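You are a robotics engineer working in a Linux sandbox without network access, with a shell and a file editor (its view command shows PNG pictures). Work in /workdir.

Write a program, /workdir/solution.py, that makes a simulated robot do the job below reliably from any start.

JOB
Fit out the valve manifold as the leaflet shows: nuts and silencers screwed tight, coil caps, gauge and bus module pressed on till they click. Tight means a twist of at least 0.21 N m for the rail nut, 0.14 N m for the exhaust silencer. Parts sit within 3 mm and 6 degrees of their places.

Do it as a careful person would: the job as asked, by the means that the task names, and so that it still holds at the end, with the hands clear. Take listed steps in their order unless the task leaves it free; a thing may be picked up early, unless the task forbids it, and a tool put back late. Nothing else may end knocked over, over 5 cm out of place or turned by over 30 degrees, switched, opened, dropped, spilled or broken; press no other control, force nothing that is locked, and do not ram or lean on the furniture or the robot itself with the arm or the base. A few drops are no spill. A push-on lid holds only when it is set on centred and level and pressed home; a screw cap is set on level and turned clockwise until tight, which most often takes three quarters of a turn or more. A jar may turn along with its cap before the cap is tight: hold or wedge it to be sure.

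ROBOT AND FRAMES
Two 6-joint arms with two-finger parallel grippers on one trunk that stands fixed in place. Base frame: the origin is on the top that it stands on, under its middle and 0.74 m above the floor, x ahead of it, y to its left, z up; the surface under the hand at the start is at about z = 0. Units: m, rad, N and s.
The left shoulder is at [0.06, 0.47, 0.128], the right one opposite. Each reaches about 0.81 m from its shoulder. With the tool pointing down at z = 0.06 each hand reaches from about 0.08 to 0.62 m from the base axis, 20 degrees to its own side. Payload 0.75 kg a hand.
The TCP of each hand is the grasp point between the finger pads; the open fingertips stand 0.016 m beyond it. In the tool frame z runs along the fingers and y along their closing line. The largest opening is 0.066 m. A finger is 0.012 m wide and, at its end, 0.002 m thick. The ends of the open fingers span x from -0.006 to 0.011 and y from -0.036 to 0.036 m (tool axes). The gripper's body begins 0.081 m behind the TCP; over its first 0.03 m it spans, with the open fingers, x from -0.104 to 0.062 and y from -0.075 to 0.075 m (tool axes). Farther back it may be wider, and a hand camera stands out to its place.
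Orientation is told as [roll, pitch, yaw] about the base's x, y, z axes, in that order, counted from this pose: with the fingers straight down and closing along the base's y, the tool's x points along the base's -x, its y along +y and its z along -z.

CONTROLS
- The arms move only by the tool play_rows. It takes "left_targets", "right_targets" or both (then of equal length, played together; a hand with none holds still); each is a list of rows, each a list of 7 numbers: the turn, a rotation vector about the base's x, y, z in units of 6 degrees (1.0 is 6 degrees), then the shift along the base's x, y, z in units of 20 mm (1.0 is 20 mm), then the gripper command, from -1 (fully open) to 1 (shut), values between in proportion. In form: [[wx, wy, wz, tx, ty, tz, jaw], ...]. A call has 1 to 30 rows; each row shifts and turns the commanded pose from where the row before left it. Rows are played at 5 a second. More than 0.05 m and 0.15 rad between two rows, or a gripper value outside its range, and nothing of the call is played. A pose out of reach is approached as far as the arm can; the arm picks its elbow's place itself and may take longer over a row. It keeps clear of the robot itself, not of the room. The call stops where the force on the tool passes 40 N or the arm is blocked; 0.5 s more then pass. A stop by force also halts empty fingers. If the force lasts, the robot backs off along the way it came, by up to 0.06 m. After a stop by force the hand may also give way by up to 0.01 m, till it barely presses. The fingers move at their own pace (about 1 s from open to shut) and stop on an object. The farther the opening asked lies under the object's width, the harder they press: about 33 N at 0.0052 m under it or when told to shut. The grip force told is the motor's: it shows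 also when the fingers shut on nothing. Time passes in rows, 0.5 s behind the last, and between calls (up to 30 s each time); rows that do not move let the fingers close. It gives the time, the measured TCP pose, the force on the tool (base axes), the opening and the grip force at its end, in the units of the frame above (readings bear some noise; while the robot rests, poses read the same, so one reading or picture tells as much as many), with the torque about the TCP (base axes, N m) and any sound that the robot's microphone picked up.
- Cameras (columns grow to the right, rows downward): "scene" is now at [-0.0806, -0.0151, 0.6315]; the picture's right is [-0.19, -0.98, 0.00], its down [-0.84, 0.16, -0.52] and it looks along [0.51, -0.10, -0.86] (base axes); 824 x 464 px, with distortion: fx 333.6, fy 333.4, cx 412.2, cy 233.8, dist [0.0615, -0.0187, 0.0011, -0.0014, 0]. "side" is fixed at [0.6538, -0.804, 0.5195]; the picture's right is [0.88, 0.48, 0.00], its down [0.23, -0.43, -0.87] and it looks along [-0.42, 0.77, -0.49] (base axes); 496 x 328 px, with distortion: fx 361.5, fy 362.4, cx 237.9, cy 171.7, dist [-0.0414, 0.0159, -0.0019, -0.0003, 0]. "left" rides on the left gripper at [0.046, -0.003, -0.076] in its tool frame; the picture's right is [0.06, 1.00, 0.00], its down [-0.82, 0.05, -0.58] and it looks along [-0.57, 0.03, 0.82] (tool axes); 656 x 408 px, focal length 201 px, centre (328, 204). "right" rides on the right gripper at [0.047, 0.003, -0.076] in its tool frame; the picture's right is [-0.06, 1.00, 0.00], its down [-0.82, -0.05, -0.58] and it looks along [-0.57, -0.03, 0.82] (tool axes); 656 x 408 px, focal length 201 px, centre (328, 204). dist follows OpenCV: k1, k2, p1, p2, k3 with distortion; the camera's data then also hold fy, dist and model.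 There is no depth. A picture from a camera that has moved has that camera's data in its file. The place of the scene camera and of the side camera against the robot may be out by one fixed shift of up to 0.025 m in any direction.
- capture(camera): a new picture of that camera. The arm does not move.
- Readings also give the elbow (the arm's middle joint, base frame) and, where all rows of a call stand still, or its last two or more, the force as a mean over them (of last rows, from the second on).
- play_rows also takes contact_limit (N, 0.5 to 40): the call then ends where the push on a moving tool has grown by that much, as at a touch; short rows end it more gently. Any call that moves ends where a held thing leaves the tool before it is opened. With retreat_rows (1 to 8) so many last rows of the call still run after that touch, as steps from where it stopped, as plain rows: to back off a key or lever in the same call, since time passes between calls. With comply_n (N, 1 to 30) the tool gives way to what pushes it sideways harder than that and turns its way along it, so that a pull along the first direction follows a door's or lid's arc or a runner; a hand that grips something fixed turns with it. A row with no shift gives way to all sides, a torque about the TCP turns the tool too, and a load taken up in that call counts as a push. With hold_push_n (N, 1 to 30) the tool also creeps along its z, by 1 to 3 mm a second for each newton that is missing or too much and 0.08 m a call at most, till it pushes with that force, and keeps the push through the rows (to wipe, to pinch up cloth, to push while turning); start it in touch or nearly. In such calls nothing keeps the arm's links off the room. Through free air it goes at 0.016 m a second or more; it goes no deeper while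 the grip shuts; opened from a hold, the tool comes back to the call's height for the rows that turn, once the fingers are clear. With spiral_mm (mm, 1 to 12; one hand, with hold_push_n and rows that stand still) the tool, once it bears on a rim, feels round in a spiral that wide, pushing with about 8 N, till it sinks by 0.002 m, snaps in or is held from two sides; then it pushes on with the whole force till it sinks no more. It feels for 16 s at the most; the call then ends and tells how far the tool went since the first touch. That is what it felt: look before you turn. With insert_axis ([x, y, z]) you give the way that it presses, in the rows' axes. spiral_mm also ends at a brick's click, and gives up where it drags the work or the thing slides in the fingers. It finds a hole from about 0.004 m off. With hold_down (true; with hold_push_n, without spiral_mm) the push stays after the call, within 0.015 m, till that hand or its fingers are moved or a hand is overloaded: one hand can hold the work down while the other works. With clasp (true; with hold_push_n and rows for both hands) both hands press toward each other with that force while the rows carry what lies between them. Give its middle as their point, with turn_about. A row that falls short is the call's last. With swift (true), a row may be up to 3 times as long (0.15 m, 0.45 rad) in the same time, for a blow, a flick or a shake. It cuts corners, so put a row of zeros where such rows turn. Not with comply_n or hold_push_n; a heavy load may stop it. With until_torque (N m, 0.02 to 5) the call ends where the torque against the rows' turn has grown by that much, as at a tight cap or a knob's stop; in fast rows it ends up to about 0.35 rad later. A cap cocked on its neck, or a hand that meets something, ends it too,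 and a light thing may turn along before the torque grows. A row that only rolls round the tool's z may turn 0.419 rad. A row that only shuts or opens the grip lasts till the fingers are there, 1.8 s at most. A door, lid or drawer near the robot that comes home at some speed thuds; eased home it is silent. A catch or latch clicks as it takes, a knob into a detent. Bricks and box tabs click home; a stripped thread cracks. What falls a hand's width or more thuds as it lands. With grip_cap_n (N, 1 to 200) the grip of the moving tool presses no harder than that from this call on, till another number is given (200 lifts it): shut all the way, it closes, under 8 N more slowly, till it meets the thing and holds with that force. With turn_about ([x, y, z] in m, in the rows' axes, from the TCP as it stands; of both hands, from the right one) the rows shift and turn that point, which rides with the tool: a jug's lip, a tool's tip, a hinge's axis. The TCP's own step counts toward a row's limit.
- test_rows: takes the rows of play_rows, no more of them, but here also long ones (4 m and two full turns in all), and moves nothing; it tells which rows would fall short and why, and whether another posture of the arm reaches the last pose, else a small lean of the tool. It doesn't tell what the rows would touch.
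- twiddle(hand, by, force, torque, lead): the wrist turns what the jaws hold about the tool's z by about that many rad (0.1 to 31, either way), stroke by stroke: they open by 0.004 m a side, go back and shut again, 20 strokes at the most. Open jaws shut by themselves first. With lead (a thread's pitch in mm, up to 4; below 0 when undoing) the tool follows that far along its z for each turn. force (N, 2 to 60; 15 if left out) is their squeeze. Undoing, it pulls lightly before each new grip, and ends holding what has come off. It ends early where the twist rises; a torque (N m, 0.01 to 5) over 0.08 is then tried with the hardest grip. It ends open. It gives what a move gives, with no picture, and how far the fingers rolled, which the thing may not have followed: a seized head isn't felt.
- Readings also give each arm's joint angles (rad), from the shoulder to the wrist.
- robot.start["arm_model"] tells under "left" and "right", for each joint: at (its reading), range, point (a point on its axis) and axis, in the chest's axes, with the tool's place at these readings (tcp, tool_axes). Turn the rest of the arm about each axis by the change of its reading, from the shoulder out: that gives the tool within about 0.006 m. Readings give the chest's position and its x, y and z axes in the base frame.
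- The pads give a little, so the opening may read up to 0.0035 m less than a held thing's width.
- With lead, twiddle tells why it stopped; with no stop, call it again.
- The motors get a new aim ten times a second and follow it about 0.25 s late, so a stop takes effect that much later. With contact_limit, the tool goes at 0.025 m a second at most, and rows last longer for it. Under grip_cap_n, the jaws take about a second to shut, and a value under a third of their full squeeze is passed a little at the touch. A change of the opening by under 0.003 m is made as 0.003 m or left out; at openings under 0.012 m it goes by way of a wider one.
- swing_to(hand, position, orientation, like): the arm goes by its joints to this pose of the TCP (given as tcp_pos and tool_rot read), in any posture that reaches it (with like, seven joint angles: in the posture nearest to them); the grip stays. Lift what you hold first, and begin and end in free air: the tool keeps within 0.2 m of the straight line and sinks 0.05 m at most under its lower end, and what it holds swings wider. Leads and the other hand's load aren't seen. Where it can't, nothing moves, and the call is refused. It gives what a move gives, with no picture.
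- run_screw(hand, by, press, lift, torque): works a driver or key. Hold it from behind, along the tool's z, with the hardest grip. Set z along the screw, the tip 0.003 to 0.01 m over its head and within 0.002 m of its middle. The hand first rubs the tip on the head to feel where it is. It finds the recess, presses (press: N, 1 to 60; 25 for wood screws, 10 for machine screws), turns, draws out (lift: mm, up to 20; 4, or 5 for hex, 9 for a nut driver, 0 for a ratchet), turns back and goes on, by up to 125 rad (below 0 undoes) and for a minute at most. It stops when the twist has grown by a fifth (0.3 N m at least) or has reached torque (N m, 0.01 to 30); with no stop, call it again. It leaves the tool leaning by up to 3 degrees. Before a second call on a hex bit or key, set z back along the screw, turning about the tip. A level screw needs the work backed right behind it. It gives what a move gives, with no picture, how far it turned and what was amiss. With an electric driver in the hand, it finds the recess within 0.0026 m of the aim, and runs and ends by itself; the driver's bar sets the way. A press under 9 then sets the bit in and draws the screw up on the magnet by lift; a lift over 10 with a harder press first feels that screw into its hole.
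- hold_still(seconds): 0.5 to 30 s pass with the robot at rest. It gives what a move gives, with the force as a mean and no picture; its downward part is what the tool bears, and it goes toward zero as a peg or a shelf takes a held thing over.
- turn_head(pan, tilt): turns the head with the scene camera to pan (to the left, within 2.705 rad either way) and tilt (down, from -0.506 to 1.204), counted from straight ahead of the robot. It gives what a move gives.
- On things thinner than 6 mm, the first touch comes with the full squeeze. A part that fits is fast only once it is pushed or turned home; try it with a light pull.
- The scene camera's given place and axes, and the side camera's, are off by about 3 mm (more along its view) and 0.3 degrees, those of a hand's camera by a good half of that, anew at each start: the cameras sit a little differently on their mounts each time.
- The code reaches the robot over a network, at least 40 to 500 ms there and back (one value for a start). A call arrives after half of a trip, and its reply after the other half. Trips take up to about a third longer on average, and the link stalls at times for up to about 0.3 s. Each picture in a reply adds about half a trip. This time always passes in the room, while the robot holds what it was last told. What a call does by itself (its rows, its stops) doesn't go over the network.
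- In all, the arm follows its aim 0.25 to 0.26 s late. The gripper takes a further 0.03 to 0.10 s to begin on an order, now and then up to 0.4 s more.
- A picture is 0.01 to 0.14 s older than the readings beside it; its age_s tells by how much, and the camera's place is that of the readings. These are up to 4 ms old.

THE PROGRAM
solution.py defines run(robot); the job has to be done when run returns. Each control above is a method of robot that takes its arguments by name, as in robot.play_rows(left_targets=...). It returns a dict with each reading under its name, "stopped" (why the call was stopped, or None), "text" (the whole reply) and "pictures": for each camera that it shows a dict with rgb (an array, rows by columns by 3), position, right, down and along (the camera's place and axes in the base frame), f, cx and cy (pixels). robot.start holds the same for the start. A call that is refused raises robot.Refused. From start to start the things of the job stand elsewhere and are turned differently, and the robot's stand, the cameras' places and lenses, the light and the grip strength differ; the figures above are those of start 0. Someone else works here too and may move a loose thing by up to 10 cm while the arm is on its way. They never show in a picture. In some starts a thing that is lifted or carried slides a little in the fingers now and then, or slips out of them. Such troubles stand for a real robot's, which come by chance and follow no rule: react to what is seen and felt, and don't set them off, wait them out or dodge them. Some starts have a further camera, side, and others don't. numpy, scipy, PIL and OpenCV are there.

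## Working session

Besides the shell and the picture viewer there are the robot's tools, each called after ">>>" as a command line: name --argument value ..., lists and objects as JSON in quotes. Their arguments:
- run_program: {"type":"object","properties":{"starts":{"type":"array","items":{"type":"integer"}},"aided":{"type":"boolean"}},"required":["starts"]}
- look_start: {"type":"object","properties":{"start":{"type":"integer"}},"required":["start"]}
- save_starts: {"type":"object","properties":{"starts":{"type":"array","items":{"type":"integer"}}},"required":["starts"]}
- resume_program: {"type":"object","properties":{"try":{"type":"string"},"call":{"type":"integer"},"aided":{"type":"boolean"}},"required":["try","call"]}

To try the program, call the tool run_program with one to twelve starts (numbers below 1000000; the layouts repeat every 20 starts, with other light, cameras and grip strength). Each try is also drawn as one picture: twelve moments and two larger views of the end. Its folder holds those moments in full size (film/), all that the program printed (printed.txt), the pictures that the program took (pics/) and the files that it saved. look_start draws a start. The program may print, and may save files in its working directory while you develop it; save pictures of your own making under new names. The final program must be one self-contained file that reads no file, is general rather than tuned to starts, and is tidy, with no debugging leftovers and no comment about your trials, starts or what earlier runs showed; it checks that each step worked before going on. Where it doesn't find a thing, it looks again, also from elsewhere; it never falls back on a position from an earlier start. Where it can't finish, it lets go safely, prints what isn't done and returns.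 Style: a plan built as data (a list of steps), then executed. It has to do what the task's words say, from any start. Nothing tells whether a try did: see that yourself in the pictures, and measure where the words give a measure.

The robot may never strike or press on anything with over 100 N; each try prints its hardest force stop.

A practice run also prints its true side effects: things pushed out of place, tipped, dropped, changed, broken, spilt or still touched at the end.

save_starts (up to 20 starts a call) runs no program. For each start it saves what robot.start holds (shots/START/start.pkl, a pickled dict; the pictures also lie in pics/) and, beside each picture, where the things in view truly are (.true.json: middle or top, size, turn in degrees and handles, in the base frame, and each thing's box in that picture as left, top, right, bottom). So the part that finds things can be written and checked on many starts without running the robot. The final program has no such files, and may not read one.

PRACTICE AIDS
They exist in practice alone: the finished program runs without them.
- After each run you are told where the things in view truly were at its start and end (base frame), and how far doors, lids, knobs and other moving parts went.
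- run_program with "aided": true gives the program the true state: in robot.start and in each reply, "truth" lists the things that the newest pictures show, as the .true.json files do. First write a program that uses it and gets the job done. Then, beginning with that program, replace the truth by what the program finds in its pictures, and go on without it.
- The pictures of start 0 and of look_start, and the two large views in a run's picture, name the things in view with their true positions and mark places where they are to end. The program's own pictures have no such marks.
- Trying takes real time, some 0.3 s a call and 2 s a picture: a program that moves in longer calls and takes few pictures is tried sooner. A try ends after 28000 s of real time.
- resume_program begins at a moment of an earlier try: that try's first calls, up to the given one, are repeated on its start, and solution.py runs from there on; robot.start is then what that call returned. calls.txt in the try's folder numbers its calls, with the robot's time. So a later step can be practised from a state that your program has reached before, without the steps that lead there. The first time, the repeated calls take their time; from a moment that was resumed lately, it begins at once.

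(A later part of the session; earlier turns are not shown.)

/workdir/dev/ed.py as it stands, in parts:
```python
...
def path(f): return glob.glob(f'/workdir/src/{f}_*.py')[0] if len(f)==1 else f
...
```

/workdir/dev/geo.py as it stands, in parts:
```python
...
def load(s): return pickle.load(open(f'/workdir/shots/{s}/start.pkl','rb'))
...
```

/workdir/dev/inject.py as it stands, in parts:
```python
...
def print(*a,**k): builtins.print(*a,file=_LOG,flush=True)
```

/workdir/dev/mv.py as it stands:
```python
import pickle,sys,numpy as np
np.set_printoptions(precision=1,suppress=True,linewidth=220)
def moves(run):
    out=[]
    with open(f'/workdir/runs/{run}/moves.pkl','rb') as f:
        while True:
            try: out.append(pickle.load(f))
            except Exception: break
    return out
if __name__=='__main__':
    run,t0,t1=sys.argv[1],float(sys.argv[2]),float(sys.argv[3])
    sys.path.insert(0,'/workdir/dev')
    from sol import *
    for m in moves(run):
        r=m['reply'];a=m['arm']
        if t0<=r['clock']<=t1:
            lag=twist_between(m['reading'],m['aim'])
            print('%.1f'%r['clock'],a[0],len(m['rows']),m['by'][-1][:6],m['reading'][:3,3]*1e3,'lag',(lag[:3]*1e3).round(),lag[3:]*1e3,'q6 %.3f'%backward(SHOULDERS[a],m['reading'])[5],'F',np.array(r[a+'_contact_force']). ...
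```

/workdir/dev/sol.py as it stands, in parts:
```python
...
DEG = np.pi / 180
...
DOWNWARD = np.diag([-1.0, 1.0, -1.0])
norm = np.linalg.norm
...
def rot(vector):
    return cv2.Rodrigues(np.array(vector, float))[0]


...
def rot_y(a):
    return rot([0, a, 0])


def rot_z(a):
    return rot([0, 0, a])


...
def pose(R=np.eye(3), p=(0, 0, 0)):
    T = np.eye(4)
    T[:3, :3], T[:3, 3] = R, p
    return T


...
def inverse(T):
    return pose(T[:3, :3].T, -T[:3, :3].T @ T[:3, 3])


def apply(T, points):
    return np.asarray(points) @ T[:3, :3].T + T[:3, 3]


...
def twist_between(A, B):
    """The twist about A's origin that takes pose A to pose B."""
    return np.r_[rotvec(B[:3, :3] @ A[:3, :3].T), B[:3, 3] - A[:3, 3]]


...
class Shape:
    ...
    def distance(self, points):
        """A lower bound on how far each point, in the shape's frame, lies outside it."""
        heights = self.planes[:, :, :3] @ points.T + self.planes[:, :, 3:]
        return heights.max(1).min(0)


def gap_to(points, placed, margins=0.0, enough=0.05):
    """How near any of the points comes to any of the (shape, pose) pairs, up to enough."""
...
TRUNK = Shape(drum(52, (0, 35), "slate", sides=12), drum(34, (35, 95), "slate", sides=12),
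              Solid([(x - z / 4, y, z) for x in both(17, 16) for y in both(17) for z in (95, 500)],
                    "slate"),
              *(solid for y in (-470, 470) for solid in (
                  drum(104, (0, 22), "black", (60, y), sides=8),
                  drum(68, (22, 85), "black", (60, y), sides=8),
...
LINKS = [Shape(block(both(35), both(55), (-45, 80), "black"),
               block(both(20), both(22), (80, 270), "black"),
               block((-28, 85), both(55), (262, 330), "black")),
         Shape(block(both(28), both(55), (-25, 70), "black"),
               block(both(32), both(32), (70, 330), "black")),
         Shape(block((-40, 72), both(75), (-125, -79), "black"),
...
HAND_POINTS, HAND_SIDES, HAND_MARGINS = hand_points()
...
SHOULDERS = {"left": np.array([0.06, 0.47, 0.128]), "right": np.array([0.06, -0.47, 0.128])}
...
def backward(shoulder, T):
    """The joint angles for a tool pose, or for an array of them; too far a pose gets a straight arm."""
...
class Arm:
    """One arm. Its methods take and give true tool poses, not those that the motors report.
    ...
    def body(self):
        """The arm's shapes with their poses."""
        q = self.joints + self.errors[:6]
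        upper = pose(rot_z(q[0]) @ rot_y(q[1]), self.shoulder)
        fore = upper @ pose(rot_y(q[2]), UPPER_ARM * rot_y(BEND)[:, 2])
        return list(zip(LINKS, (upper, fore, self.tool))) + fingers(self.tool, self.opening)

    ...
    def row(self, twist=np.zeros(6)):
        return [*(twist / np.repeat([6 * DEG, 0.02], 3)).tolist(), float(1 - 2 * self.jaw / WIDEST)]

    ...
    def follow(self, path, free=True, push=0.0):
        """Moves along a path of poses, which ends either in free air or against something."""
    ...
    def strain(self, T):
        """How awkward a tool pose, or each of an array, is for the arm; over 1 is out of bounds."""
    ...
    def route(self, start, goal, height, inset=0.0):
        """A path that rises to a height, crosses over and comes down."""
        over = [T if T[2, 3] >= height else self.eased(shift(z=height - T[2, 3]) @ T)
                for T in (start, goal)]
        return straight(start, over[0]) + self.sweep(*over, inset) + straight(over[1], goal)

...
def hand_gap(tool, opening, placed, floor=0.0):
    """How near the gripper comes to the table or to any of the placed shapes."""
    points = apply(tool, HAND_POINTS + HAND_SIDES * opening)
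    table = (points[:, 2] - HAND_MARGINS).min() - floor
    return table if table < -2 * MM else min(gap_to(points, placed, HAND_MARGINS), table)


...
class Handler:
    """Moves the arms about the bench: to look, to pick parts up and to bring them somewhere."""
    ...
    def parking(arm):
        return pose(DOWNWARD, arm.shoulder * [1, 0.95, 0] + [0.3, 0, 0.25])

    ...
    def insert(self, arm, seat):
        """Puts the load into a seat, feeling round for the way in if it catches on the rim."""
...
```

```bash
cd /workdir && cat src/g_bench.py; grep -n -A45 "^LINKS\|^def finger\|^GRIPPER\|^ROBOT" src/c_shapes.py | sed -n 1,110p
```

```text
# ----------------------------------------------------------------------------------- the bench

@dataclass(eq=False)
class Part:
    kind: Kind
    pose: np.ndarray
    seen_from: float = 1.0
    fitted: bool = False
    missed_from: tuple = ()

    @property
    def middle(self):
        return apply(self.pose, self.kind.shape.middle)


@dataclass(eq=False)
class Seat:
    """A place for a part, as a pose in the manifold's frame.

    Coming down, the part meets it at the height entry. It then sinks to the height rest, and the
    remainder of the way it has to be pressed or screwed. A round part with a dial has to be
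    turned so that the dial reads from the front.
    """
    name: str
    kind: Kind
    place: np.ndarray
    entry: float = 0.0
    rest: float = 0.0
    dial: bool = False


def misfit(kind, T, goal):
    """How far a part at T is from a goal pose: aside, above and turned."""
    local, (*aside, above) = inverse(goal) @ T, T[:3, 3] - goal[:3, 3]
    turn = wrap(heading(local), 2 * np.pi / kind.folds) * (kind.folds != ROUND)
    return norm(aside), above, np.hypot(lean(local), turn)


class Bench:
    """What is known of the things on the table, kept up to date from the pictures."""

    CLOSE = 0.24
    SURE, LIKELY = 0.8, 0.55

    def __init__(self, arms, manifold, leaflet):
        self.arms = arms
        self.calibration = Calibration(arms, manifold)
        self.leaflet = inverse(manifold) @ leaflet
        self.parts = []
        self.ruled_out = []
        self.upset = {GAUGE}

    @property
    def manifold(self):
        return self.calibration.manifold

    def lying(self):
        return [part for part in self.parts if all(part is not arm.load for arm in self.arms)]

    def loose(self, kind=None):
        return [part for part in self.lying() if not part.fitted and kind in (None, part.kind)]

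    def placed(self, but=None):
        """Everything that stands on the table, as (shape, pose) pairs."""
        return ([(MANIFOLD, self.manifold), (RACK, self.manifold),
                 (LEAFLET, self.manifold @ self.leaflet), (TRUNK, np.eye(4))]
                + [(part.kind.shape, part.pose) for part in self.lying() if part is not but])

    def obstacles(self, but=None):
        return self.placed(but) + [(WALLS, self.manifold)]

    def goal(self, seat):
        return self.manifold @ seat.place

    def sits(self, seat, T):
        """Whether a part at T rests in a seat."""
        aside, above, turned = misfit(seat.kind, T, self.goal(seat))
        slack = 3 * MM + seat.kind.shape.radius / 50
        return aside < slack and above < seat.rest + 2.7 * MM and turned < 7 * DEG

    def forget(self, part):
        self.parts.remove(part)
        self.ruled_out.append(part)

    def locate(self, picture, part, freedom=leeway(3, 3)):
        """Corrects the pose of a part that may be tilted; tells whether it is there."""
        others = picture.behind_or_before(part.kind.shape, part.pose, self.placed(but=part))
        score, T = refine(picture, part.kind.shape, part.pose, others, freedom)
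        log('  locate', part.kind.name, '%.2f' % score, off(T, part.pose), truth_near(part.kind.name, T[:3, 3]))  # DEV
        if score > 0.5:
            part.pose = T
        return score > 0.5

    def look(self, arm, touching=False):
        """A picture from a hand, which also tells where the hand is and how it holds its load."""
        picture = arm.picture(self.placed())
        if arm.load:
            picture.riders.append((arm.load.kind.shape, inverse(arm.mount) @ arm.hold))
        self.find_hand(arm, picture)
        if arm.load:
            picture.riders.pop()
            self.find_load(arm, picture, touching)
        keep(picture, self, arm)  # DEV
        return picture

    def find_hand(self, arm, picture):
        """Improves the calibration if the picture shows enough of the manifold."""
        if norm(arm.tool[:2, 3] - self.manifold[:2, 3]) > 0.27:
            return
        freedom, pivot = self.calibration.freedom(arm), arm.tool[:3, 3]
        spread = norm(freedom[:3], 2) + norm(freedom[3:], 2) / 0.2
        if spread > 2 * DEG:
            turn_to_fit(picture, self.placed()[:1], min(1.2 * spread, 14 * DEG))
        sightings = [Sighting(*pair, trust=pair[0] is MANIFOLD) for pair in self.placed()]
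        match(picture, sightings, freedom, pivot, spans=(9, 5) if spread > 2 * DEG else (5,))
        pivot = (picture.pose @ inverse(arm.nominal_mount))[:3, 3]
        doubt = match(picture, sightings, leeway(2, 6), pivot, spans=(3, 2))
        tw = twist_between(arm.tool, picture.pose @ inverse(arm.mount))  # DEV
        log('  hand sup %.2f ext %.0f' % (sightings[0].support, sightings[0].extent), 'innov', tw[:3] / DEG, tw[3:] / MM, 'sd', np.sqrt(np.diag(doubt))[3:] / MM * 10)  # DEV
        if sightings[0].support > 0.8 and sightings[0].extent > 150:
            before = self.manifold
            arm.bloom += 0.3 * (picture.bloom - arm.bloom)
            self.calibration.add(arm, picture.pose, doubt)
            for part in self.parts:
                part.pose = self.manifold @ inverse(before) @ part.pose
        picture.pose, picture.bloom = arm.tool @ arm.mount, arm.bloom

    def find_load(self, arm, picture, touching):
        """Finds how the part sits in the fingers, where it may have slid or swung.

        A part that is touching its seat shows badly, so then only a clear change counts.
        """
        shape, tool = arm.load.kind.shape, arm.tool
        sliding = np.kron(np.eye(2), tool[:3, :3]) @ leeway((1, 3, 1), (1.5, 0.5, 1.2))
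        others = picture.behind_or_before(shape, tool @ arm.hold, self.placed())

        def fit(T, freedom=sliding):
            sighting = Sighting(shape, T, freedom, trust=0.3)
            match(picture, [sighting] + [Sighting(*other, trust=0) for other in others])
            return sighting

        def colours(T):
            return best_turn(picture, [(shape, T)] + others, NO_TURN, 4)[0]

        def merit(sighting):
            return sighting.support ** 2 * sighting.extent * (1.35 if sighting is expected else 1)

        best = expected = fit(tool @ arm.hold, None if touching else sliding)
        if expected.support < 0.85:
            slid = [tool @ nudge(np.r_[0, a * DEG, 0, x * MM, 0, z * MM], UP * 0.01) @ arm.hold
                    for a in range(-24, 25, 12) for x in range(-8, 9, 4) for z in range(-8, 9, 4)]
            rivals = sorted(slid, key=colours)[-4:] + [tool @ arm.hold]
            best = max(expected, *map(fit, rivals), key=merit)
        tw = twist_between(arm.hold, inverse(tool) @ best.pose)  # DEV
        log('  load sup %.2f>%.2f ext %.0f' % (expected.support, best.support, best.extent), 'change', tw[:3] / DEG, tw[3:] / MM)  # DEV
        if best.support > 0.55:
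            arm.hold = inverse(tool) @ best.pose

    def overview(self, data):
        """A picture from a fixed camera, with the camera's place corrected by the manifold."""
        picture = Picture(data, placed=self.placed())
        turn_to_fit(picture, self.placed()[:1], 2.5 * DEG)
        middle = picture.pixels(self.manifold[:3, 3])
        picture.pose = camera_pose(data)
        picture.pose[:3, 3] += self.manifold[:3, 3] - picture.on_level(middle, self.manifold[2, 3])[0]
        bodies = [pair for arm in self.arms for pair in arm.body()]
        sightings = [Sighting(*pair, trust=pair[0] is MANIFOLD) for pair in self.placed() + bodies]
        match(picture, sightings, leeway(0.3, 10), spans=(4, 2))
        picture.riders = picture.in_view(bodies)
        keep(picture, self, None)  # DEV
        return picture

    def survey(self, picture, within=2.0):
        """Checks the loose parts that a picture shows from near enough, and seeks missing ones."""
        eye = picture.pose[:3, 3]
        for part in sorted(self.loose(), key=lambda part: norm(part.middle - eye)):
            if norm(part.middle - eye) < within:
                self.check(picture, part)
        for kind in KINDS:
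            if self.missing(kind):
                self.seek(picture, kind, within)

    def missing(self, kind):
        return max(kind.count - sum(part.kind is kind for part in self.parts), 0)

    def check(self, picture, part):
        """Corrects the pose of a loose part, or forgets the part if it isn't there.

        The rail shows too faintly on the manifold for one picture to rule it out.
        """
        shape, distance = part.kind.shape, norm(part.middle - picture.pose[:3, 3])
        others = picture.behind_or_before(shape, part.pose, self.placed(but=part), 0.06)
        if exposure(picture, shape, part.pose, others) < 0.6:
            return
        if part.kind is RAIL and part.middle[2] > DECK * MM:
            self.locate(picture, part, leeway(1, 2))
            part.seen_from = min(part.seen_from, distance)
            return
        score, T = best_fit(picture, shape, [part.pose], others, 0.012)
        if self.may_be_propped(picture, part.kind, part.pose) and clearance(shape, T, others) < 6 * MM:
            score, T = max((score, T), free_fit(picture, shape, T, others), key=lambda fit: fit[0])
        if self.credit(part.kind, score, T) < (self.SURE if distance < self.CLOSE else self.LIKELY):
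            spot = pose(rot_z(heading(part.pose)), [*part.middle[:2], self.manifold[2, 3]])
            score, T = self.recognise(picture, part.kind, spot, others, (score, T))
        log('  check', part.kind.name, '%.2f d=%.2f' % (score, distance), T[:3, 3] / MM, 'moved', (T[:3, 3] - part.pose[:3, 3]) / MM, 'lean %.0f' % (lean(T) / DEG))  # DEV
        if score > self.LIKELY:
            if distance < max(self.CLOSE, part.seen_from):
                part.pose, part.seen_from = T, distance
        elif distance < self.CLOSE or score < 0.35:
            self.forget(part)

    def credit(self, kind, score, T):
        """A fit's score, less what speaks against a part having fallen over."""
        return score - (lean(T) > 20 * DEG) * (0.06 if kind in self.upset else 0.2)

    def may_be_propped(self, picture, kind, T):
        """Whether a part near T may lie on or against something, and the picture can tell."""
        return kind in self.upset and norm(T[:3, 3] - picture.pose[:3, 3]) < 1.4 * self.CLOSE

    def recognise(self, picture, kind, spot, others, *fits):
        """The most credible fit of a kind of part at a spot, counting in some known fits."""
        upright = identify(picture, kind, spot, others, fallen=False)
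        fits = [upright, *fits]
        close = norm(spot[:3, 3] - picture.pose[:3, 3]) < self.CLOSE
        if kind in self.upset or close and upright[0] < self.SURE:
            fits.append(identify(picture, kind, spot, others, fallen=True))
        if self.may_be_propped(picture, kind, spot) and max(score for score, _ in fits) < 0.88:
            fits.append(identify_propped(picture, kind, spot, others))
        return max(fits, key=lambda fit: self.credit(kind, *fit))

    def seek(self, picture, kind, within):
        """Adds the likeliest parts of a kind that a picture shows."""
        eye, placed, fits = picture.pose[:3, 3], self.placed(), []
        for spot in patches(picture, kind, self.manifold, placed):
            distance = norm(spot[:3, 3] - eye)
            taken = [T[:3, 3] for score, T in fits if score > 0.65]
            if distance > self.CLOSE:
                taken += [part.middle for part in self.ruled_out if part.kind is kind]
            if distance < within and all(norm(spot[:2, 3] - p[:2]) > kind.shape.radius for p in taken):
                score, T = self.recognise(picture, kind, spot, placed)
                if score > self.LIKELY and exposure(picture, kind.shape, T, placed, 0.2) > 0.7:
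                    fits.append((score, T))
            if sum(score > self.SURE for score, _ in fits) >= self.missing(kind):
                break
        for score, T in sorted(fits, key=lambda fit: -fit[0]):
            part = Part(kind, T, norm(T[:3, 3] - eye))
            if self.missing(kind) and gap_to(part.middle[None], self.placed()) > 4 * MM:
                self.parts.append(part)
                log('  found', kind.name, '%.2f' % score, T[:3, 3] / MM, 'lean %.0f' % (lean(T) / DEG))  # DEV
58:LINKS = [Shape(block(both(35), both(55), (-45, 80), "black"),
59-               block(both(20), both(22), (80, 270), "black"),
60-               block((-28, 85), both(55), (262, 330), "black")),
61-         Shape(block(both(28), both(55), (-25, 70), "black"),
62-               block(both(32), both(32), (70, 330), "black")),
63-         Shape(block((-40, 72), both(75), (-125, -79), "black"),
64-               block((-112, -40), both(30), (-138, -74), "black"),
65-               block((-45, 60), both(36), (-215, -125), "black"))]
66-HAND_ROOM = Shape(block((-115, 105), both(90), (-230, -70), "black"))
67-
68-
69:def finger_shape(side):
70-    """One finger in the tool frame, with the gripper shut."""
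71-    def piece(*levels):
72-        return Solid([(x, side * y, z) for z, xs, ys in levels for x in xs for y in ys], "black",
73-                     tracked=0)
74-
75-    return Shape(piece((16.5, (-5, 6.2), (0, 1.5)), (-44, (-28, 18.5), (5.8, 26.2))),
76-                 piece((-38, (-25, 18.5), (5.3, 26)), (-43, (-29, 24.2), (6, 27.5)),
77-                       (-49, (-31, 26.3), (6.5, 27.5)), (-55, (-29, 24.6), (7, 27.5)),
78-                       (-59, (-22, 19), (7, 27.5))),
79-                 piece((-58, (-21, 17.3), (7, 26.5)), (-81, (-21, 17.3), (7, 26.5))))
80-
81-
82-FINGERS = {side: finger_shape(side) for side in (-1, 1)}
83-
84-
85:def fingers(tool, opening):
86-    return [(shape, tool @ shift(y=side * opening / 2)) for side, shape in FINGERS.items()]
87-
88-
89-def hand_points():
90-    """Points all over the gripper, the side of the jaw that each moves with, and its margin."""
91-    points = []
92-    for z in (16.5, 11, 5, -2, -10, -20, -32, -44, -60):
93-        share = min((16.5 - z) / 60.5, 1)
94-        xs = np.linspace(-4.5 - 25 * share, 6 + 15 * share, 3 + int(3.9 * share))
95-        points += [(x, side * y, z, side, 4 * share) for x in xs for side in (-1, 1)
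96-                   for y in (5.8 * share, 1.8 + 23 * share)]
97-    points += [(x, y, -81, 0, 10) for x in np.linspace(-104, 62, 8) for y in np.linspace(-75, 75, 7)]
98-    points += [(x, y, z, 0, 10) for z in (-115, -160) for x in (-104, -20, 70) for y in (-75, 0, 75)]
99-    points = np.array(points, float)
100-    return points[:, :3] * MM, np.outer(points[:, 3], [0, 0.5, 0]), points[:, 4] * MM
101-
102-
103-HAND_POINTS, HAND_SIDES, HAND_MARGINS = hand_points()
104-
105-
106-@dataclass(eq=False)
107-class Kind:
108-    """A kind of part; its frame stands on the middle of its underside.
109-
110-    folds is how often a full turn about z brings it onto itself, and 24 stands for round.
111-    grips lists where the pads may go, as (place, closing axis, width, dislike), in mm.
112-    falls lists the turns about x and y, in degrees, in which it can lie when it isn't upright.
113-    stem is the length of a stem that keeps it from standing anywhere but in a hole.
114-    """
115-    name: str
116-    count: int
117-    colour: str
118-    shape: Shape
119-    folds: int
120-    grips: list
121-    falls: tuple
122-    stem: float = 0.0
123-
124-    def level(self, R):
125-        """Its pose, so turned, on a level top, with its main colour over the origin."""
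126-        main = next(s.middle for s in self.shape.solids if s.colour == COLOUR[self.colour])
127-        return pose(R, [*-(R @ main)[:2], -(self.shape.corners @ R[2]).min()])
128-
129-    @cached_property
130-    def rests(self):
```

```bash
cd /workdir && sed -n 40,58p src/c_shapes.py; cat build.py; cat > dev/t62.py <<'E'
import sys; sys.path.insert(0,'/workdir/dev')
from sol import *
from mv import moves
np.set_printoptions(precision=2,suppress=True,linewidth=200)
for run in ('026_start137','021_start27','022_start104','024_start113'):
  for m in moves(run):
    r=m['reply'];a=m['arm']
    if 'meet the robot' in r['text']:
        T=m['reading'];q=backward(SHOULDERS[a],T)
        P=apply(T,HAND_POINTS+HAND_SIDES*r[a+'_opening'])
        d=norm(P[:,:2]-SHOULDERS[a][:2],axis=1);k=d.argmin()
        print(run,a,T[:3,3]*1e3,q,'x',T[:3,0],'z',T[:3,2],'dmin %.0f z %.0f'%(d[k]*1e3,P[k,2]*1e3),HAND_POINTS[k]*1e3, 'trunk %.0f'%(gap_to(P,[(TRUNK,np.eye(4))])*1e3))
E
python dev/t62.py
```

```text
                 slab([(-94, 41), (25, 12), (46, 50), (-70, 74)], "slate", (0, 0.2)),
                 Solid([(x, *yz) for x in both(205) for yz in ((6, 0), (153, 255), (200, 0))],
                       "white", tracked=0))


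MANIFOLD, LEAFLET = manifold_shape(), leaflet_shape()
RACK = Shape(block((200.3, 386), (38.5, 84.4), (0, RACK_TOP), "slate", cut=2, spacing=3),
             *(drum(5.8, (RACK_TOP, RACK_TOP + 0.05), "black", at, sides=12) for at in RACK_HOLES))
TRUNK = Shape(drum(52, (0, 35), "slate", sides=12), drum(34, (35, 95), "slate", sides=12),
              Solid([(x - z / 4, y, z) for x in both(17, 16) for y in both(17) for z in (95, 500)],
                    "slate"),
              *(solid for y in (-470, 470) for solid in (
                  drum(104, (0, 22), "black", (60, y), sides=8),
                  drum(68, (22, 85), "black", (60, y), sides=8),
                  block((-142, 0), both(52, y), (0, 50), "black"))))
WALLS = Shape(block((-800, -690), (-400, 570), (0, 800), "white", tracked=0),
              block((-800, 800), (470, 570), (0, 800), "white", tracked=0))
# The arm's links, each with z along it from its own joint; the hand's is in the tool frame.
LINKS = [Shape(block(both(35), both(55), (-45, 80), "black"),
import glob,sys,re
dev='final' not in sys.argv
files=sorted(glob.glob('/workdir/src/[a-y]_*.py'))
s=''.join(open(f).read() for f in files)
if dev:
    open('/workdir/dev/sol.py','w').write(s)
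    for a in sys.argv[1:]: s+='\n\n'+open(a).read()
    if len(sys.argv)>1: open('/workdir/solution.py','w').write(s)
else:
    s=''.join(l for l in s.splitlines(True) if not l.rstrip().endswith('# DEV'))
    open('/workdir/solution.py','w').write(s)
compile(s,'s','exec')
026_start137 right [ 142.4 -348.5   77.9] [ 0.84 -0.34  2.49  0.1   1.31  0.7 ] x [-0.95 -0.07  0.29] z [-0.28 -0.16 -0.95] dmin 79 z 183 [ 62. -75. -81.] trunk 43
026_start137 right [ 142.6 -348.4   78. ] [ 0.84 -0.34  2.49  0.1   1.31  0.7 ] x [-0.95 -0.07  0.29] z [-0.28 -0.16 -0.95] dmin 79 z 183 [ 62. -75. -81.] trunk 43
026_start137 right [ 140.5 -355.3  102.3] [ 0.59 -0.34  2.45  0.26  1.48 -2.7 ] x [ 0.87  0.06 -0.49] z [-0.49 -0.02 -0.87] dmin 49 z 223 [-104.   75.  -81.] trunk 38
026_start137 right [ 141.6 -354.8  101.5] [ 0.59 -0.33  2.45  0.25  1.48 -2.7 ] x [ 0.87  0.07 -0.49] z [-0.49 -0.02 -0.87] dmin 50 z 222 [-104.   75.  -81.] trunk 39
026_start137 right [ 142.3 -354.3  101.1] [ 0.59 -0.33  2.45  0.26  1.47 -2.71] x [ 0.87  0.07 -0.48] z [-0.48 -0.02 -0.88] dmin 50 z 221 [-104.   75.  -81.] trunk 40
026_start137 right [ 143.3 -353.6  100. ] [ 0.59 -0.33  2.45  0.26  1.46 -2.71] x [ 0.88  0.07 -0.48] z [-0.48 -0.02 -0.88] dmin 50 z 219 [-104.   75.  -81.] trunk 41
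026_start137 right [ 143.9 -352.9   99.4] [ 0.59 -0.33  2.45  0.26  1.45 -2.71] x [ 0.88  0.07 -0.47] z [-0.47 -0.01 -0.88] dmin 51 z 218 [-104.   75.  -81.] trunk 40
026_start137 right [ 144.9 -352.5   99. ] [ 0.59 -0.33  2.45  0.26  1.45 -2.71] x [ 0.88  0.07 -0.47] z [-0.47 -0.01 -0.88] dmin 51 z 217 [-104.   75.  -81.] trunk 41
026_start137 right [ 145.5 -351.9   98.2] [ 0.59 -0.33  2.45  0.26  1.44 -2.71] x [ 0.88  0.07 -0.46] z [-0.46 -0.01 -0.89] dmin 51 z 216 [-104.   75.  -81.] trunk 42
026_start137 right [ 145.8 -351.7   97.5] [ 0.59 -0.33  2.45  0.26  1.44 -2.71] x [ 0.88  0.08 -0.46] z [-0.46 -0.01 -0.89] dmin 52 z 215 [-104.   75.  -81.] trunk 42
026_start137 right [ 146.2 -351.7   96.3] [ 0.59 -0.33  2.45  0.26  1.43 -2.72] x [ 0.89  0.07 -0.46] z [-0.46 -0.01 -0.89] dmin 52 z 214 [-104.   75.  -81.] trunk 42
021_start27 left [125.8  22.4  26.2] [-1.67  0.35  2.28  2.12  0.7  -2.64] x [-0.28  0.42 -0.86] z [ 0.48 -0.72 -0.5 ] dmin 264 z 47 [  70.   75. -160.] trunk 4
022_start104 left [110.7  -9.5  26. ] [-1.44  0.54  1.48 -0.08  1.09 -2.52] x [-0.43 -0.9   0.07] z [-0.07 -0.05 -1.  ] dmin 348 z 181 [-104.   75. -160.] trunk 16
024_start113 left [94.8 37.1 30.3] [-1.44  0.48  1.57 -0.11  1.21 -0.46] x [-0.59  0.8   0.15] z [-0.12  0.1  -0.99] dmin 351 z 152 [  70.   75. -115.] trunk 7
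```

```bash
cd /workdir && cat > dev/ex_body.py <<'E'
import pickle,time
def trace(arm): pass
def log(*a): pass
def run(robot):
    rng=np.random.default_rng(1)
    arms=[Arm(robot,n) for n in SHOULDERS]
    for arm in arms:
        arm.elbow_room=0.3
        arm.follow(arm.route(arm.tool,Handler.parking(arm),0.2))
    out=[];t0=time.time()
    while len(out)<2500 and time.time()-t0<420:
        arm=arms[len(out)%2]; side=np.sign(arm.shoulder[1])
        if len(out)%5<4:
            r,a=rng.uniform(0.10,0.26),-side*rng.uniform(-0.2,1.6)
            p=np.r_[arm.shoulder[:2]+r*np.array([np.cos(a),np.sin(a)]),rng.uniform(0.01,0.2)]
        else:
            p=np.array([rng.uniform(0.06,0.18),side*rng.uniform(-0.05,0.15),rng.uniform(0.01,0.12)])
        s,b=rng.uniform(0,60)*DEG,rng.uniform(0,6.283)
        T=pose(rot([s*np.cos(b),s*np.sin(b),0])@rot_z(rng.uniform(0,6.283))@DOWNWARD,p)
        if arm.strain(T)>1.1 or hand_gap(T,0.05,[(TRUNK,np.eye(4))])<-0.003: continue
        path=[arm.reading]+arm.route(arm.reading,T,0.2)
        path=[path[k] for k in np.unique(np.linspace(0,len(path)-1,7).round().astype(int))]
        rows=[arm.row(twist_between(A,B)) for A,B in zip(path,path[1:])]
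        try: text=robot.test_rows(**{arm.name+'_targets':rows})['text']
        except robot.Refused as e: text='REFUSED '+str(e)
        out.append((arm.name,T,len(rows),text))
    pickle.dump(out,open('body.pkl','wb'))
    print(len(out))
E
python build.py dev/ex_body.py
```

```text
(no output)
```

>>> run_program --starts '[17]' --aided true

```text
start 17: the program ran to its end; ended at 209 s after 1674 calls; force stops 0; side effects: none; picture: runs/027_start17/film.png
truly, at the start (base frame, m): blue valve middle [0.135, 0.213, 0.019], turned 175.0 degrees; green valve middle [0.205, 0.209, 0.019], turned -146.0 degrees; blue valve middle [0.252, 0.309, 0.019], turned -19.0 degrees; blanking plate middle [0.448, -0.068, 0.017], turned -10.0 degrees; green valve middle [0.414, 0.413, 0.019], turned 155.0 degrees; blue valve middle [0.196, 0.124, 0.019], turned 99.0 degrees; clamp rail middle [0.385, 0.155, 0.006], turned 90.0 degrees; coil cap middle [0.125, -0.212, 0.013], turned 120.0 degrees; coil cap middle [0.204, -0.173, 0.013], turned 60.0 degrees; coil cap middle [0.251, -0.451, 0.013], turned -176.0 degrees; coil cap middle [0.187, -0.405, 0.013], turned 178.0 degrees; coil cap middle [0.288, -0.355, 0.013], turned 17.0 degrees; rail nut middle [0.148, -0.018, 0.008], turned 154.0 degrees; rail nut middle [0.585, 0.242, 0.008], turned 176.0 degrees; exhaust silencer middle [0.308, -0.281, 0.024], turned -113.0 degrees; exhaust silencer middle [0.45, -0.164, 0.024], turned 41.0 degrees
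truly, at the end (base frame, m): blue valve middle [0.135, 0.213, 0.019], turned 175.0 degrees; green valve middle [0.205, 0.209, 0.019], turned -146.0 degrees; blue valve middle [0.252, 0.309, 0.019], turned -19.0 degrees; blanking plate middle [0.448, -0.068, 0.017], turned -10.0 degrees; green valve middle [0.414, 0.413, 0.019], turned 155.0 degrees; blue valve middle [0.196, 0.124, 0.019], turned 99.0 degrees; clamp rail middle [0.385, 0.155, 0.006], turned 90.0 degrees; coil cap middle [0.125, -0.212, 0.013], turned 120.0 degrees; coil cap middle [0.204, -0.173, 0.013], turned 60.0 degrees; coil cap middle [0.251, -0.451, 0.013], turned -176.0 degrees; coil cap middle [0.187, -0.405, 0.013], turned 178.0 degrees; coil cap middle [0.288, -0.355, 0.013], turned 17.0 degrees; rail nut middle [0.148, -0.018, 0.008], turned 154.0 degrees; rail nut middle [0.585, 0.242, 0.008], turned 176.0 degrees; exhaust silencer middle [0.308, -0.281, 0.024], turned -113.0 degrees; exhaust silencer middle [0.45, -0.164, 0.024], turned 41.0 degrees
1670
```

```bash
cd /workdir && cat > dev/t63.py <<'E'
import sys,pickle,re; sys.path.insert(0,'/workdir/dev')
from sol import *
np.set_printoptions(precision=2,suppress=True,linewidth=200)
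D=pickle.load(open('runs/027_start17/body.pkl','rb'))
c=Counter(re.sub(r'[\d.]+','#',t)[:300] for *_,t in D)
for k,v in c.most_common(8): print(v,k)
E
python dev/t63.py
```

```text
1601 every row is in reach
24 right hand would fall short: row # (row #: the arm would meet the robot's body; short by # m and # rad; no clear posture reaches the last pose from here)
13 left hand would fall short: row # (row #: the arm would meet the robot's body; short by # m and # rad; no clear posture reaches the last pose from here)
5 right hand would fall short: row # (row #: the arm would meet the robot's body; short by # m and # rad; no clear posture reaches the last pose from here; it does with the tool turned by [-#, -#, #] rad about the base axes)
4 right hand would fall short: row # (row #: the arm would meet the robot's body; short by # m and # rad; no clear posture reaches the last pose from here; it does with the tool turned by [-#, #, #] rad about the base axes)
3 right hand would fall short: row # (row #: the arm would meet the robot's body; short by # m and # rad; no clear posture reaches the last pose from here; it does with the tool turned by [#, #, -#] rad about the base axes)
3 left hand would fall short: row # (row #: the arm would meet the robot's body; short by # m and # rad; no clear posture reaches the last pose from here; it does with the tool turned by [#, #, -#] rad about the base axes)
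2 right hand would fall short: row # (row #: the arm would meet the robot's body; short by # m and # rad; no clear posture reaches the last pose from here; it does with the tool turned by [#, -#, #] rad about the base axes)
```

```bash
cd /workdir && cat >> dev/t63.py <<'E'
def upper_gap(name,T):
    q=backward(SHOULDERS[name],T)
    upper=pose(rot_z(q[0])@rot_y(q[1]),SHOULDERS[name])
    P=apply(T,HAND_POINTS+HAND_SIDES*0.066)
    L=apply(inverse(upper),P); d=LINKS[0].distance(L); k=d.argmin()
    return q,d[k],L[k],HAND_POINTS[k],gap_to(P,[(TRUNK,np.eye(4))])
R=[]
for n,T,c,t in D:
    q,g,L,H,tg=upper_gap(n,T); bad='short' in t
    r=norm(T[:2,3]-SHOULDERS[n][:2])
    R.append((bad,g,tg,r,*q))
    if bad: print(n[0],'r%.0f z%.0f'%(r*1e3,T[2,3]*1e3),q[1:],'up %.0f'%(g*1e3),(L*1e3).round(),H*1e3,'tr %.0f'%(tg*1e3),re.findall(r'by ([\d.]+) m',t))
R=np.array(R)
ok=R[R[:,0]==0]
print('ok upper gaps',np.sort(ok[:,1])[:30]*1e3)
print('ok trunk gaps',np.sort(ok[:,2])[:30]*1e3)
E
python dev/t63.py | tail -72 | sed -E 's/ +/ /g; s/\[ /[/g; s/\.([] ])/\1/g' | sort -k2,2 | cut -c1-200
```

```text
l r100 z80 [-0.23 2.55 0.27 1.51 1.78] up 5 [40 60 -48] [-4.5 -0 16.5] tr 8 ['0.031']
l r102 z95 [-0.14 2.57 -0.4 1.63 -2.18] up 17 [52 -4 90] [-104 75 -81] tr 17 ['0.02']
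r r102 z54 [0.05 2.59 0.39 1.46 -2.11] up 7 [42 60 -51] [-0.2 6.17 5 ] tr -4 ['0.043']
l r103 z79 [-0.31 2.6 -0.33 1.47 -0.74] up 0 [35 -42 -45] [10.59 8.83 -2 ] tr -6 ['0.026']
r r103 z69 [-0.29 2.57 -0.16 1.41 1.21] up 13 [47 -39 -58] [8.85 -6.17 5 ] tr 6 ['0.039']
r r108 z75 [-0.04 2.52 -0.34 1.56 2.02] up 13 [48 -61 -41] [-4.5 -1.8 16.5] tr 3 ['0.006']
r r109 z32 [-0.14 2.61 -0.2 1.23 1.93] up 26 [61 -38 -61] [-19.58 -15.68 -20 ] tr 4 ['0.053']
l r110 z63 [-0.11 2.49 -0.12 1.46 2.09] up 30 [65 -12 -65] [-4.5 -1.8 16.5] tr 3 ['0.014']
r r110 z58 [-0.04 2.47 0.07 1.47 -0.76] up 40 [75 36 -65] [6 1.8 16.5] tr 10 ['0.049']
r r110 z85 [-0.06 2.44 -0.2 1.61 2.72] up 36 [71 -14 -49] [-4.5 -1.8 16.5] tr 4 ['0.008']
r r111 z32 [-0.23 2.65 0.2 1.17 1.15] up 20 [55 30 -58] [18.02 -20.24 -32 ] tr 5 ['0.059']
r r111 z89 [-0.28 2.55 0.34 1.53 0.35] up 13 [46 39 -58] [7.36 -3.89 11 ] tr 5 ['0.005']
r r112 z67 [0.14 2.41 -0.24 1.61 -2.61] up 53 [88 -79 -36] [-4.5 1.8 16.5] tr 13 ['0.046']
l r113 z42 [0.03 2.46 -0.08 1.41 -0.77] up 46 [81 4 -77] [6 1.8 16.5] tr 12 ['0.036']
l r114 z54 [0.1 2.55 0.43 1.47 1.97] up 16 [51 -7 52] [-104 -75 -81] tr -4 ['0.063']
l r114 z92 [-0.34 2.57 -0.36 1.51 -2.76] up 25 [60 58 16] [-104 -75 -81] tr 19 ['0.017']
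r r115 z62 [-0.07 2.47 -0.13 1.46 2.2 ] up 37 [72 -12 -65] [-4.5 -1.8 16.5] tr 7 ['0.021']
r r115 z68 [-0.27 2.53 0.07 1.38 2.71] up 26 [61 34 58] [-104 -75 -81] tr 21 ['0.022']
r r116 z44 [0.01 2.5 -0.25 1.39 0.52] up 49 [84 -80 -75] [6 -1.8 16.5] tr -3 ['0.012']
r r116 z79 [-0.25 2.51 0.22 1.47 -2.56] up 26 [60 22 -71] [-4.5 1.8 16.5] tr 12 ['0.01']
l r117 z93 [-0.31 2.51 -0.26 1.51 -2.51] up 32 [67 -80 -53] [-4.5 1.8 16.5] tr 35 ['0.017']
l r118 z77 [-0.04 2.52 -0.4 1.55 -0.14] up 23 [58 -54 -63] [6 1.8 16.5] tr 9 ['0.017']
r r118 z96 [-0.34 2.48 -0.17 1.5 -2.73] up 41 [76 -66 -63] [-4.5 1.8 16.5] tr 39 ['0.004']
r r119 z55 [-0.24 2.58 -0.25 1.31 -1.1 ] up 23 [58 -40 -68] [10.59 8.83 -2 ] tr 10 ['0.026']
l r120 z101 [-0.23 2.54 -0.43 1.59 0.55] up 27 [60 -63 -72] [6 0 16.5] tr 25 ['0.011']
l r120 z62 [0.04 2.41 0.16 1.53 -2.75] up 50 [85 -10 80] [-104 75 -81] tr 22 ['0.031']
r r120 z43 [-0.09 2.54 0.23 1.32 -0.41] up 48 [83 78 -90] [6 1.8 16.5] tr -2 ['0.055']
r r121 z74 [0.05 2.39 -0.19 1.61 0.39] up 62 [97 -71 -40] [6 -1.8 16.5] tr 25 ['0.029']
r r122 z33 [0.04 2.47 0.15 1.35 0.83] up 52 [87 14 -85] [6 -1.8 16.5] tr 11 ['0.049']
l r123 z60 [0.11 2.39 0.21 1.56 -2.16] up 52 [87 31 -45] [-4.5 1.8 16.5] tr 20 ['0.015']
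r r123 z74 [-0.13 2.46 0.23 1.49 0.33] up 43 [78 20 -71] [6 -1.8 16.5] tr 17 ['0.016']
l r124 z42 [-0.27 2.6 -0.13 1.19 -1.2 ] up 31 [66 -20 -69] [15.05 15.68 -20 ] tr 15 ['0.04']
r r124 z77 [0.07 2.45 -0.37 1.61 0.25] up 48 [83 -46 -64] [6 1.8 16.5] tr 22 ['0.031']
r r125 z37 [0.05 2.46 0.18 1.37 -0.52] up 65 [100 66 -80] [6 1.8 16.5] tr 6 ['0.066']
r r126 z47 [-0.11 2.57 -0.36 1.32 0.28] up 50 [85 -103 -88] [6 -0 16.5] tr -1 ['0.059']
r r127 z90 [0.12 2.31 -0.16 1.74 -0.16] up 68 [103 -1 -28] [6 1.8 16.5] tr 33 ['0.003']
r r130 z54 [0.12 2.36 -0.13 1.53 0.93] up 68 [103 -44 -47] [6 -1.8 16.5] tr 25 ['0.012']
r r132 z81 [-0.21 2.59 -0.49 1.46 0.39] up 35 [70 -61 -77] [10.59 1.77 -2 ] tr 26 ['0.025']
r r132 z83 [-0.18 2.44 0.2 1.5 -0.37] up 61 [96 74 -60] [6 1.8 16.5] tr 34 ['0.016']
r r133 z67 [-0.28 2.5 -0.05 1.33 2.51] up 29 [64 -9 49] [-104 -75 -81] tr 33 ['0.023']
r r133 z71 [-0.27 2.58 -0.42 1.37 -2.75] up 22 [57 47 -5] [-104 -75 -81] tr 19 ['0.035']
r r133 z86 [-0.22 2.54 0.44 1.48 2.79] up 30 [65 -43 14] [-104 75 -81] tr 29 ['0.023']
r r134 z29 [-0.19 2.58 -0.04 1.13 2.39] up 14 [49 -22 14] [-104 -75 -81] tr 1 ['0.058']
r r134 z59 [-0.25 2.62 0.44 1.3 1.28] up 20 [55 58 -64] [-15.45 -11.87 -10 ] tr 11 ['0.018']
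r r135 z46 [-0.02 2.45 -0.21 1.37 2.4 ] up 46 [81 -43 61] [-104 -75 -81] tr 19 ['0.037']
l r136 z41 [-0.12 2.52 0.2 1.26 0.46] up 53 [88 -10 10] [62 -75 -81] tr 5 ['0.047']
l r137 z31 [-0.21 2.58 -0.1 1.12 -0.96] up 39 [74 -23 -3] [62 75 -81] tr 2 ['0.054']
l r137 z35 [-0.23 2.65 -0.41 1.14 0.47] up 46 [81 -93 7] [62 -75 -81] tr 8 ['0.017']
l r137 z72 [-0.35 2.61 0.42 1.32 -0.22] up 41 [76 -27 -23] [62 -75 -81] tr 20 ['0.031']
r r137 z50 [-0.31 2.58 -0.1 1.18 1.99] up 32 [67 -80 18] [-104 -75 -81] tr 19 ['0.036']
r r138 z31 [-0.08 2.51 -0.15 1.22 1.49] up 54 [89 -27 -97] [7.36 -3.89 11 ] tr 10 ['0.045']
r r140 z25 [-0.23 2.62 0.2 1.05 -1.14] up 30 [65 5 -16] [62 75 -81] tr 7 ['0.031']
r r141 z69 [-0.39 2.55 0.03 1.24 1.19] up 39 [74 -1 -81] [10.59 -8.83 -2 ] tr 28 ['0.017']
l r143 z55 [-0.34 2.59 -0.24 1.18 1.65] up 38 [73 -39 -81] [3.23 -11.87 -10 ] tr 25 ['0.03']
r r145 z50 [-0.01 2.42 0.21 1.38 0.19] up 78 [113 12 -90] [6 -1.8 16.5] tr 15 ['0.036']
r r145 z68 [-0.18 2.51 -0.38 1.37 -0.04] up 51 [86 -48 -95] [6 1.8 16.5] tr 22 ['0.029']
r r146 z47 [-0.12 2.69 -0.64 1.26 -0.03] up 11 [46 -21 -13] [62 75 -81] tr 7 ['0.05']
r r149 z59 [-0.06 2.5 0.44 1.38 1.08] up 46 [81 82 -68] [6 -1.8 16.5] tr 32 ['0.017']
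l r151 z59 [-0.26 2.52 -0.23 1.24 2.01] up 50 [85 -40 -93] [-6.77 -3.89 11 ] tr 28 ['0.02']
l r153 z75 [-0.15 2.44 0.32 1.42 0.42] up 64 [99 40 -78] [6 -1.8 16.5] tr 37 ['0.012']
r r154 z19 [0.01 2.56 -0.47 1.16 -0.45] up 48 [83 -29 -4] [62 75 -81] tr 7 ['0.056']
l r157 z33 [-0.17 2.54 0.2 1.12 -1.97] up 54 [89 95 13] [-104 75 -81] tr 17 ['0.034']
r r164 z27 [0.09 2.61 -0.68 1.23 2.8 ] up 17 [52 -69 35] [-104 -75 -81] tr 11 ['0.05']
r r191 z122 [-0.35 2.61 0.84 1.44 2.73] up 9 [44 20 -1] [-104 75 -81] tr 44 ['0.044']
l r233 z29 [-0.04 2.52 -0.74 0.97 -2.71] up 66 [101 -9 -57] [-104 -75 -81] tr 30 ['0.087']
l r414 z43 [0.43 1.99 -1.17 1.15 -2.79] up 156 [241 -56 150] [-104 0 -160] tr 22 ['0.082']
l r461 z22 [0.54 1.53 0.37 1.17 -0.43] up 205 [290 63 255] [70 75 -160] tr 1 ['0.007']
r r474 z71 [0.45 1.54 0.49 1.16 -0.72] up 199 [284 45 243] [70 75 -160] tr -7 ['0.019']
l r482 z91 [0.28 1.99 -1.36 0.76 2.34] up 195 [280 -121 199] [-104 -75 -160] tr -1 ['0.006']
2 right hand would fall short: row # (row #: the arm would meet the robot's body; short by # m and # rad; no clear posture reaches the last pose from here; it does with the tool turned by [#, -#, #] r
ok trunk gaps [-0.63 2.21 2.88 3.34 4.18 4.8 6.51 7.05 7.52 7.88 7.98 8.03 9.26 10.16 10.16 10.35 10.56 10.77 10.78 10.87 10.97 11.29 11.29 11.42 11.89 12.3 12.3 12.78 12.79 12.82]
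ok upper gaps [0.42 5.97 10.51 11.36 11.37 11.82 13.55 14.88 18.74 20.15 20.28 20.31 20.83 20.9 22.44 22.48 23.07 23.37 23.47 23.59 24.11 24.52 24.75 24.83 25.04 25.36 25.36 25.87 26.25 26.82]
```

```bash
cd /workdir && cat > dev/t64.py <<'E'
import sys,pickle,re; sys.path.insert(0,'/workdir/dev')
from sol import *
np.set_printoptions(precision=2,suppress=True,linewidth=200)
D=pickle.load(open('runs/027_start17/body.pkl','rb'))
L=[]
for n,T,c,t in D:
    d=T[:2,3]-SHOULDERS[n][:2]; r=norm(d); q=backward(SHOULDERS[n],T)
    if r<0.16 and T[2,3]<0.056: L.append((r,'%s r%.0f z%.0f az%.0f out%.0f roll %.1f'%('BAD' if 'short' in t else 'ok ',r*1e3,T[2,3]*1e3,abs(np.arctan2(d[1],d[0]))/DEG,-np.arcsin(T[:2,2]@d/r)/DEG,q[5])))
print(' | '.join(s for r,s in sorted(L)))
E
python dev/t64.py; grep -h -A1 "===== press on gauge" runs/0[12]*/log.txt | grep choose | sed -E 's/ +/ /g' | awk '{print}' | grep -E "\[ ?1[0-6][0-9]" ; ls runs | grep -E "start(17|37|57|77|97|117|137)$"
```

```text
BAD r102 z54 az54 out13 roll -2.1 | BAD r109 z32 az91 out25 roll 1.9 | BAD r111 z32 az8 out19 roll 1.1 | BAD r113 z42 az20 out42 roll -0.8 | BAD r114 z54 az18 out13 roll 2.0 | BAD r116 z44 az2 out30 roll 0.5 | BAD r119 z55 az51 out19 roll -1.1 | BAD r120 z43 az85 out26 roll -0.4 | BAD r122 z33 az76 out37 roll 0.8 | BAD r124 z42 az54 out20 roll -1.2 | BAD r125 z37 az41 out36 roll -0.5 | BAD r126 z47 az17 out16 roll 0.3 | ok  r129 z29 az78 out9 roll 0.8 | BAD r130 z54 az29 out46 roll 0.9 | ok  r130 z47 az9 out26 roll -2.7 | BAD r134 z29 az23 out21 roll 2.4 | BAD r135 z46 az49 out31 roll 2.4 | BAD r136 z41 az23 out24 roll 0.5 | BAD r137 z50 az22 out16 roll 2.0 | BAD r137 z31 az57 out19 roll -1.0 | BAD r137 z35 az87 out6 roll 0.5 | BAD r138 z31 az72 out26 roll 1.5 | ok  r138 z34 az84 out30 roll 2.3 | BAD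 r140 z25 az69 out14 roll -1.1 | ok  r142 z43 az6 out18 roll 2.8 | BAD r143 z55 az7 out11 roll 1.7 | ok  r143 z32 az80 out18 roll -0.7 | ok  r144 z49 az20 out57 roll -2.4 | BAD r145 z50 az23 out30 roll 0.2 | BAD r146 z47 az6 out-8 roll -0.0 | ok  r147 z50 az81 out24 roll -2.5 | ok  r150 z43 az28 out15 roll 0.4 | BAD r154 z19 az6 out10 roll -0.4 | ok  r155 z55 az40 out42 roll 2.4 | BAD r157 z33 az43 out16 roll -2.0 | ok  r158 z48 az83 out38 roll 1.8 | ok  r158 z27 az3 out8 roll -2.3
 choose right cost 7.4 the gauge port [ 142.9 -328.2 -0.4] slant 45
 choose right cost 2.2 the gauge port [ 133.7 -355.9 -0.7] slant 30
 choose left cost 0.3 the gauge port [151.8 -64.2 -0.8] slant 0
 choose right cost 11.5 the rack [ 141.7 -328.1 -1. ] slant 15
 choose right cost 3.4 the gauge port [ 133.7 -355.9 -0.5] slant 17
 choose right cost 2.9 the gauge port [ 134.1 -355.3 0.5] slant 30
 choose right cost 2.7 the gauge port [ 134.1 -355.3 0.5] slant 30
 choose right cost 2.7 the gauge port [ 134.1 -355.3 0.5] slant 30
 choose right cost 2.7 the gauge port [ 134.1 -355.3 0.5] slant 30
 choose right cost 2.7 the gauge port [ 134.1 -355.3 0.5] slant 30
 choose right cost 2.7 the gauge port [ 134.1 -355.3 0.5] slant 30
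 choose right cost 2.7 the gauge port [ 134.1 -355.3 0.5] slant 30
 choose right cost 2.7 the gauge port [ 134.1 -355.3 0.5] slant 30
 choose right cost 2.7 the gauge port [ 134.1 -355.3 0.5] slant 30
021_start37
026_start137
027_start17
```

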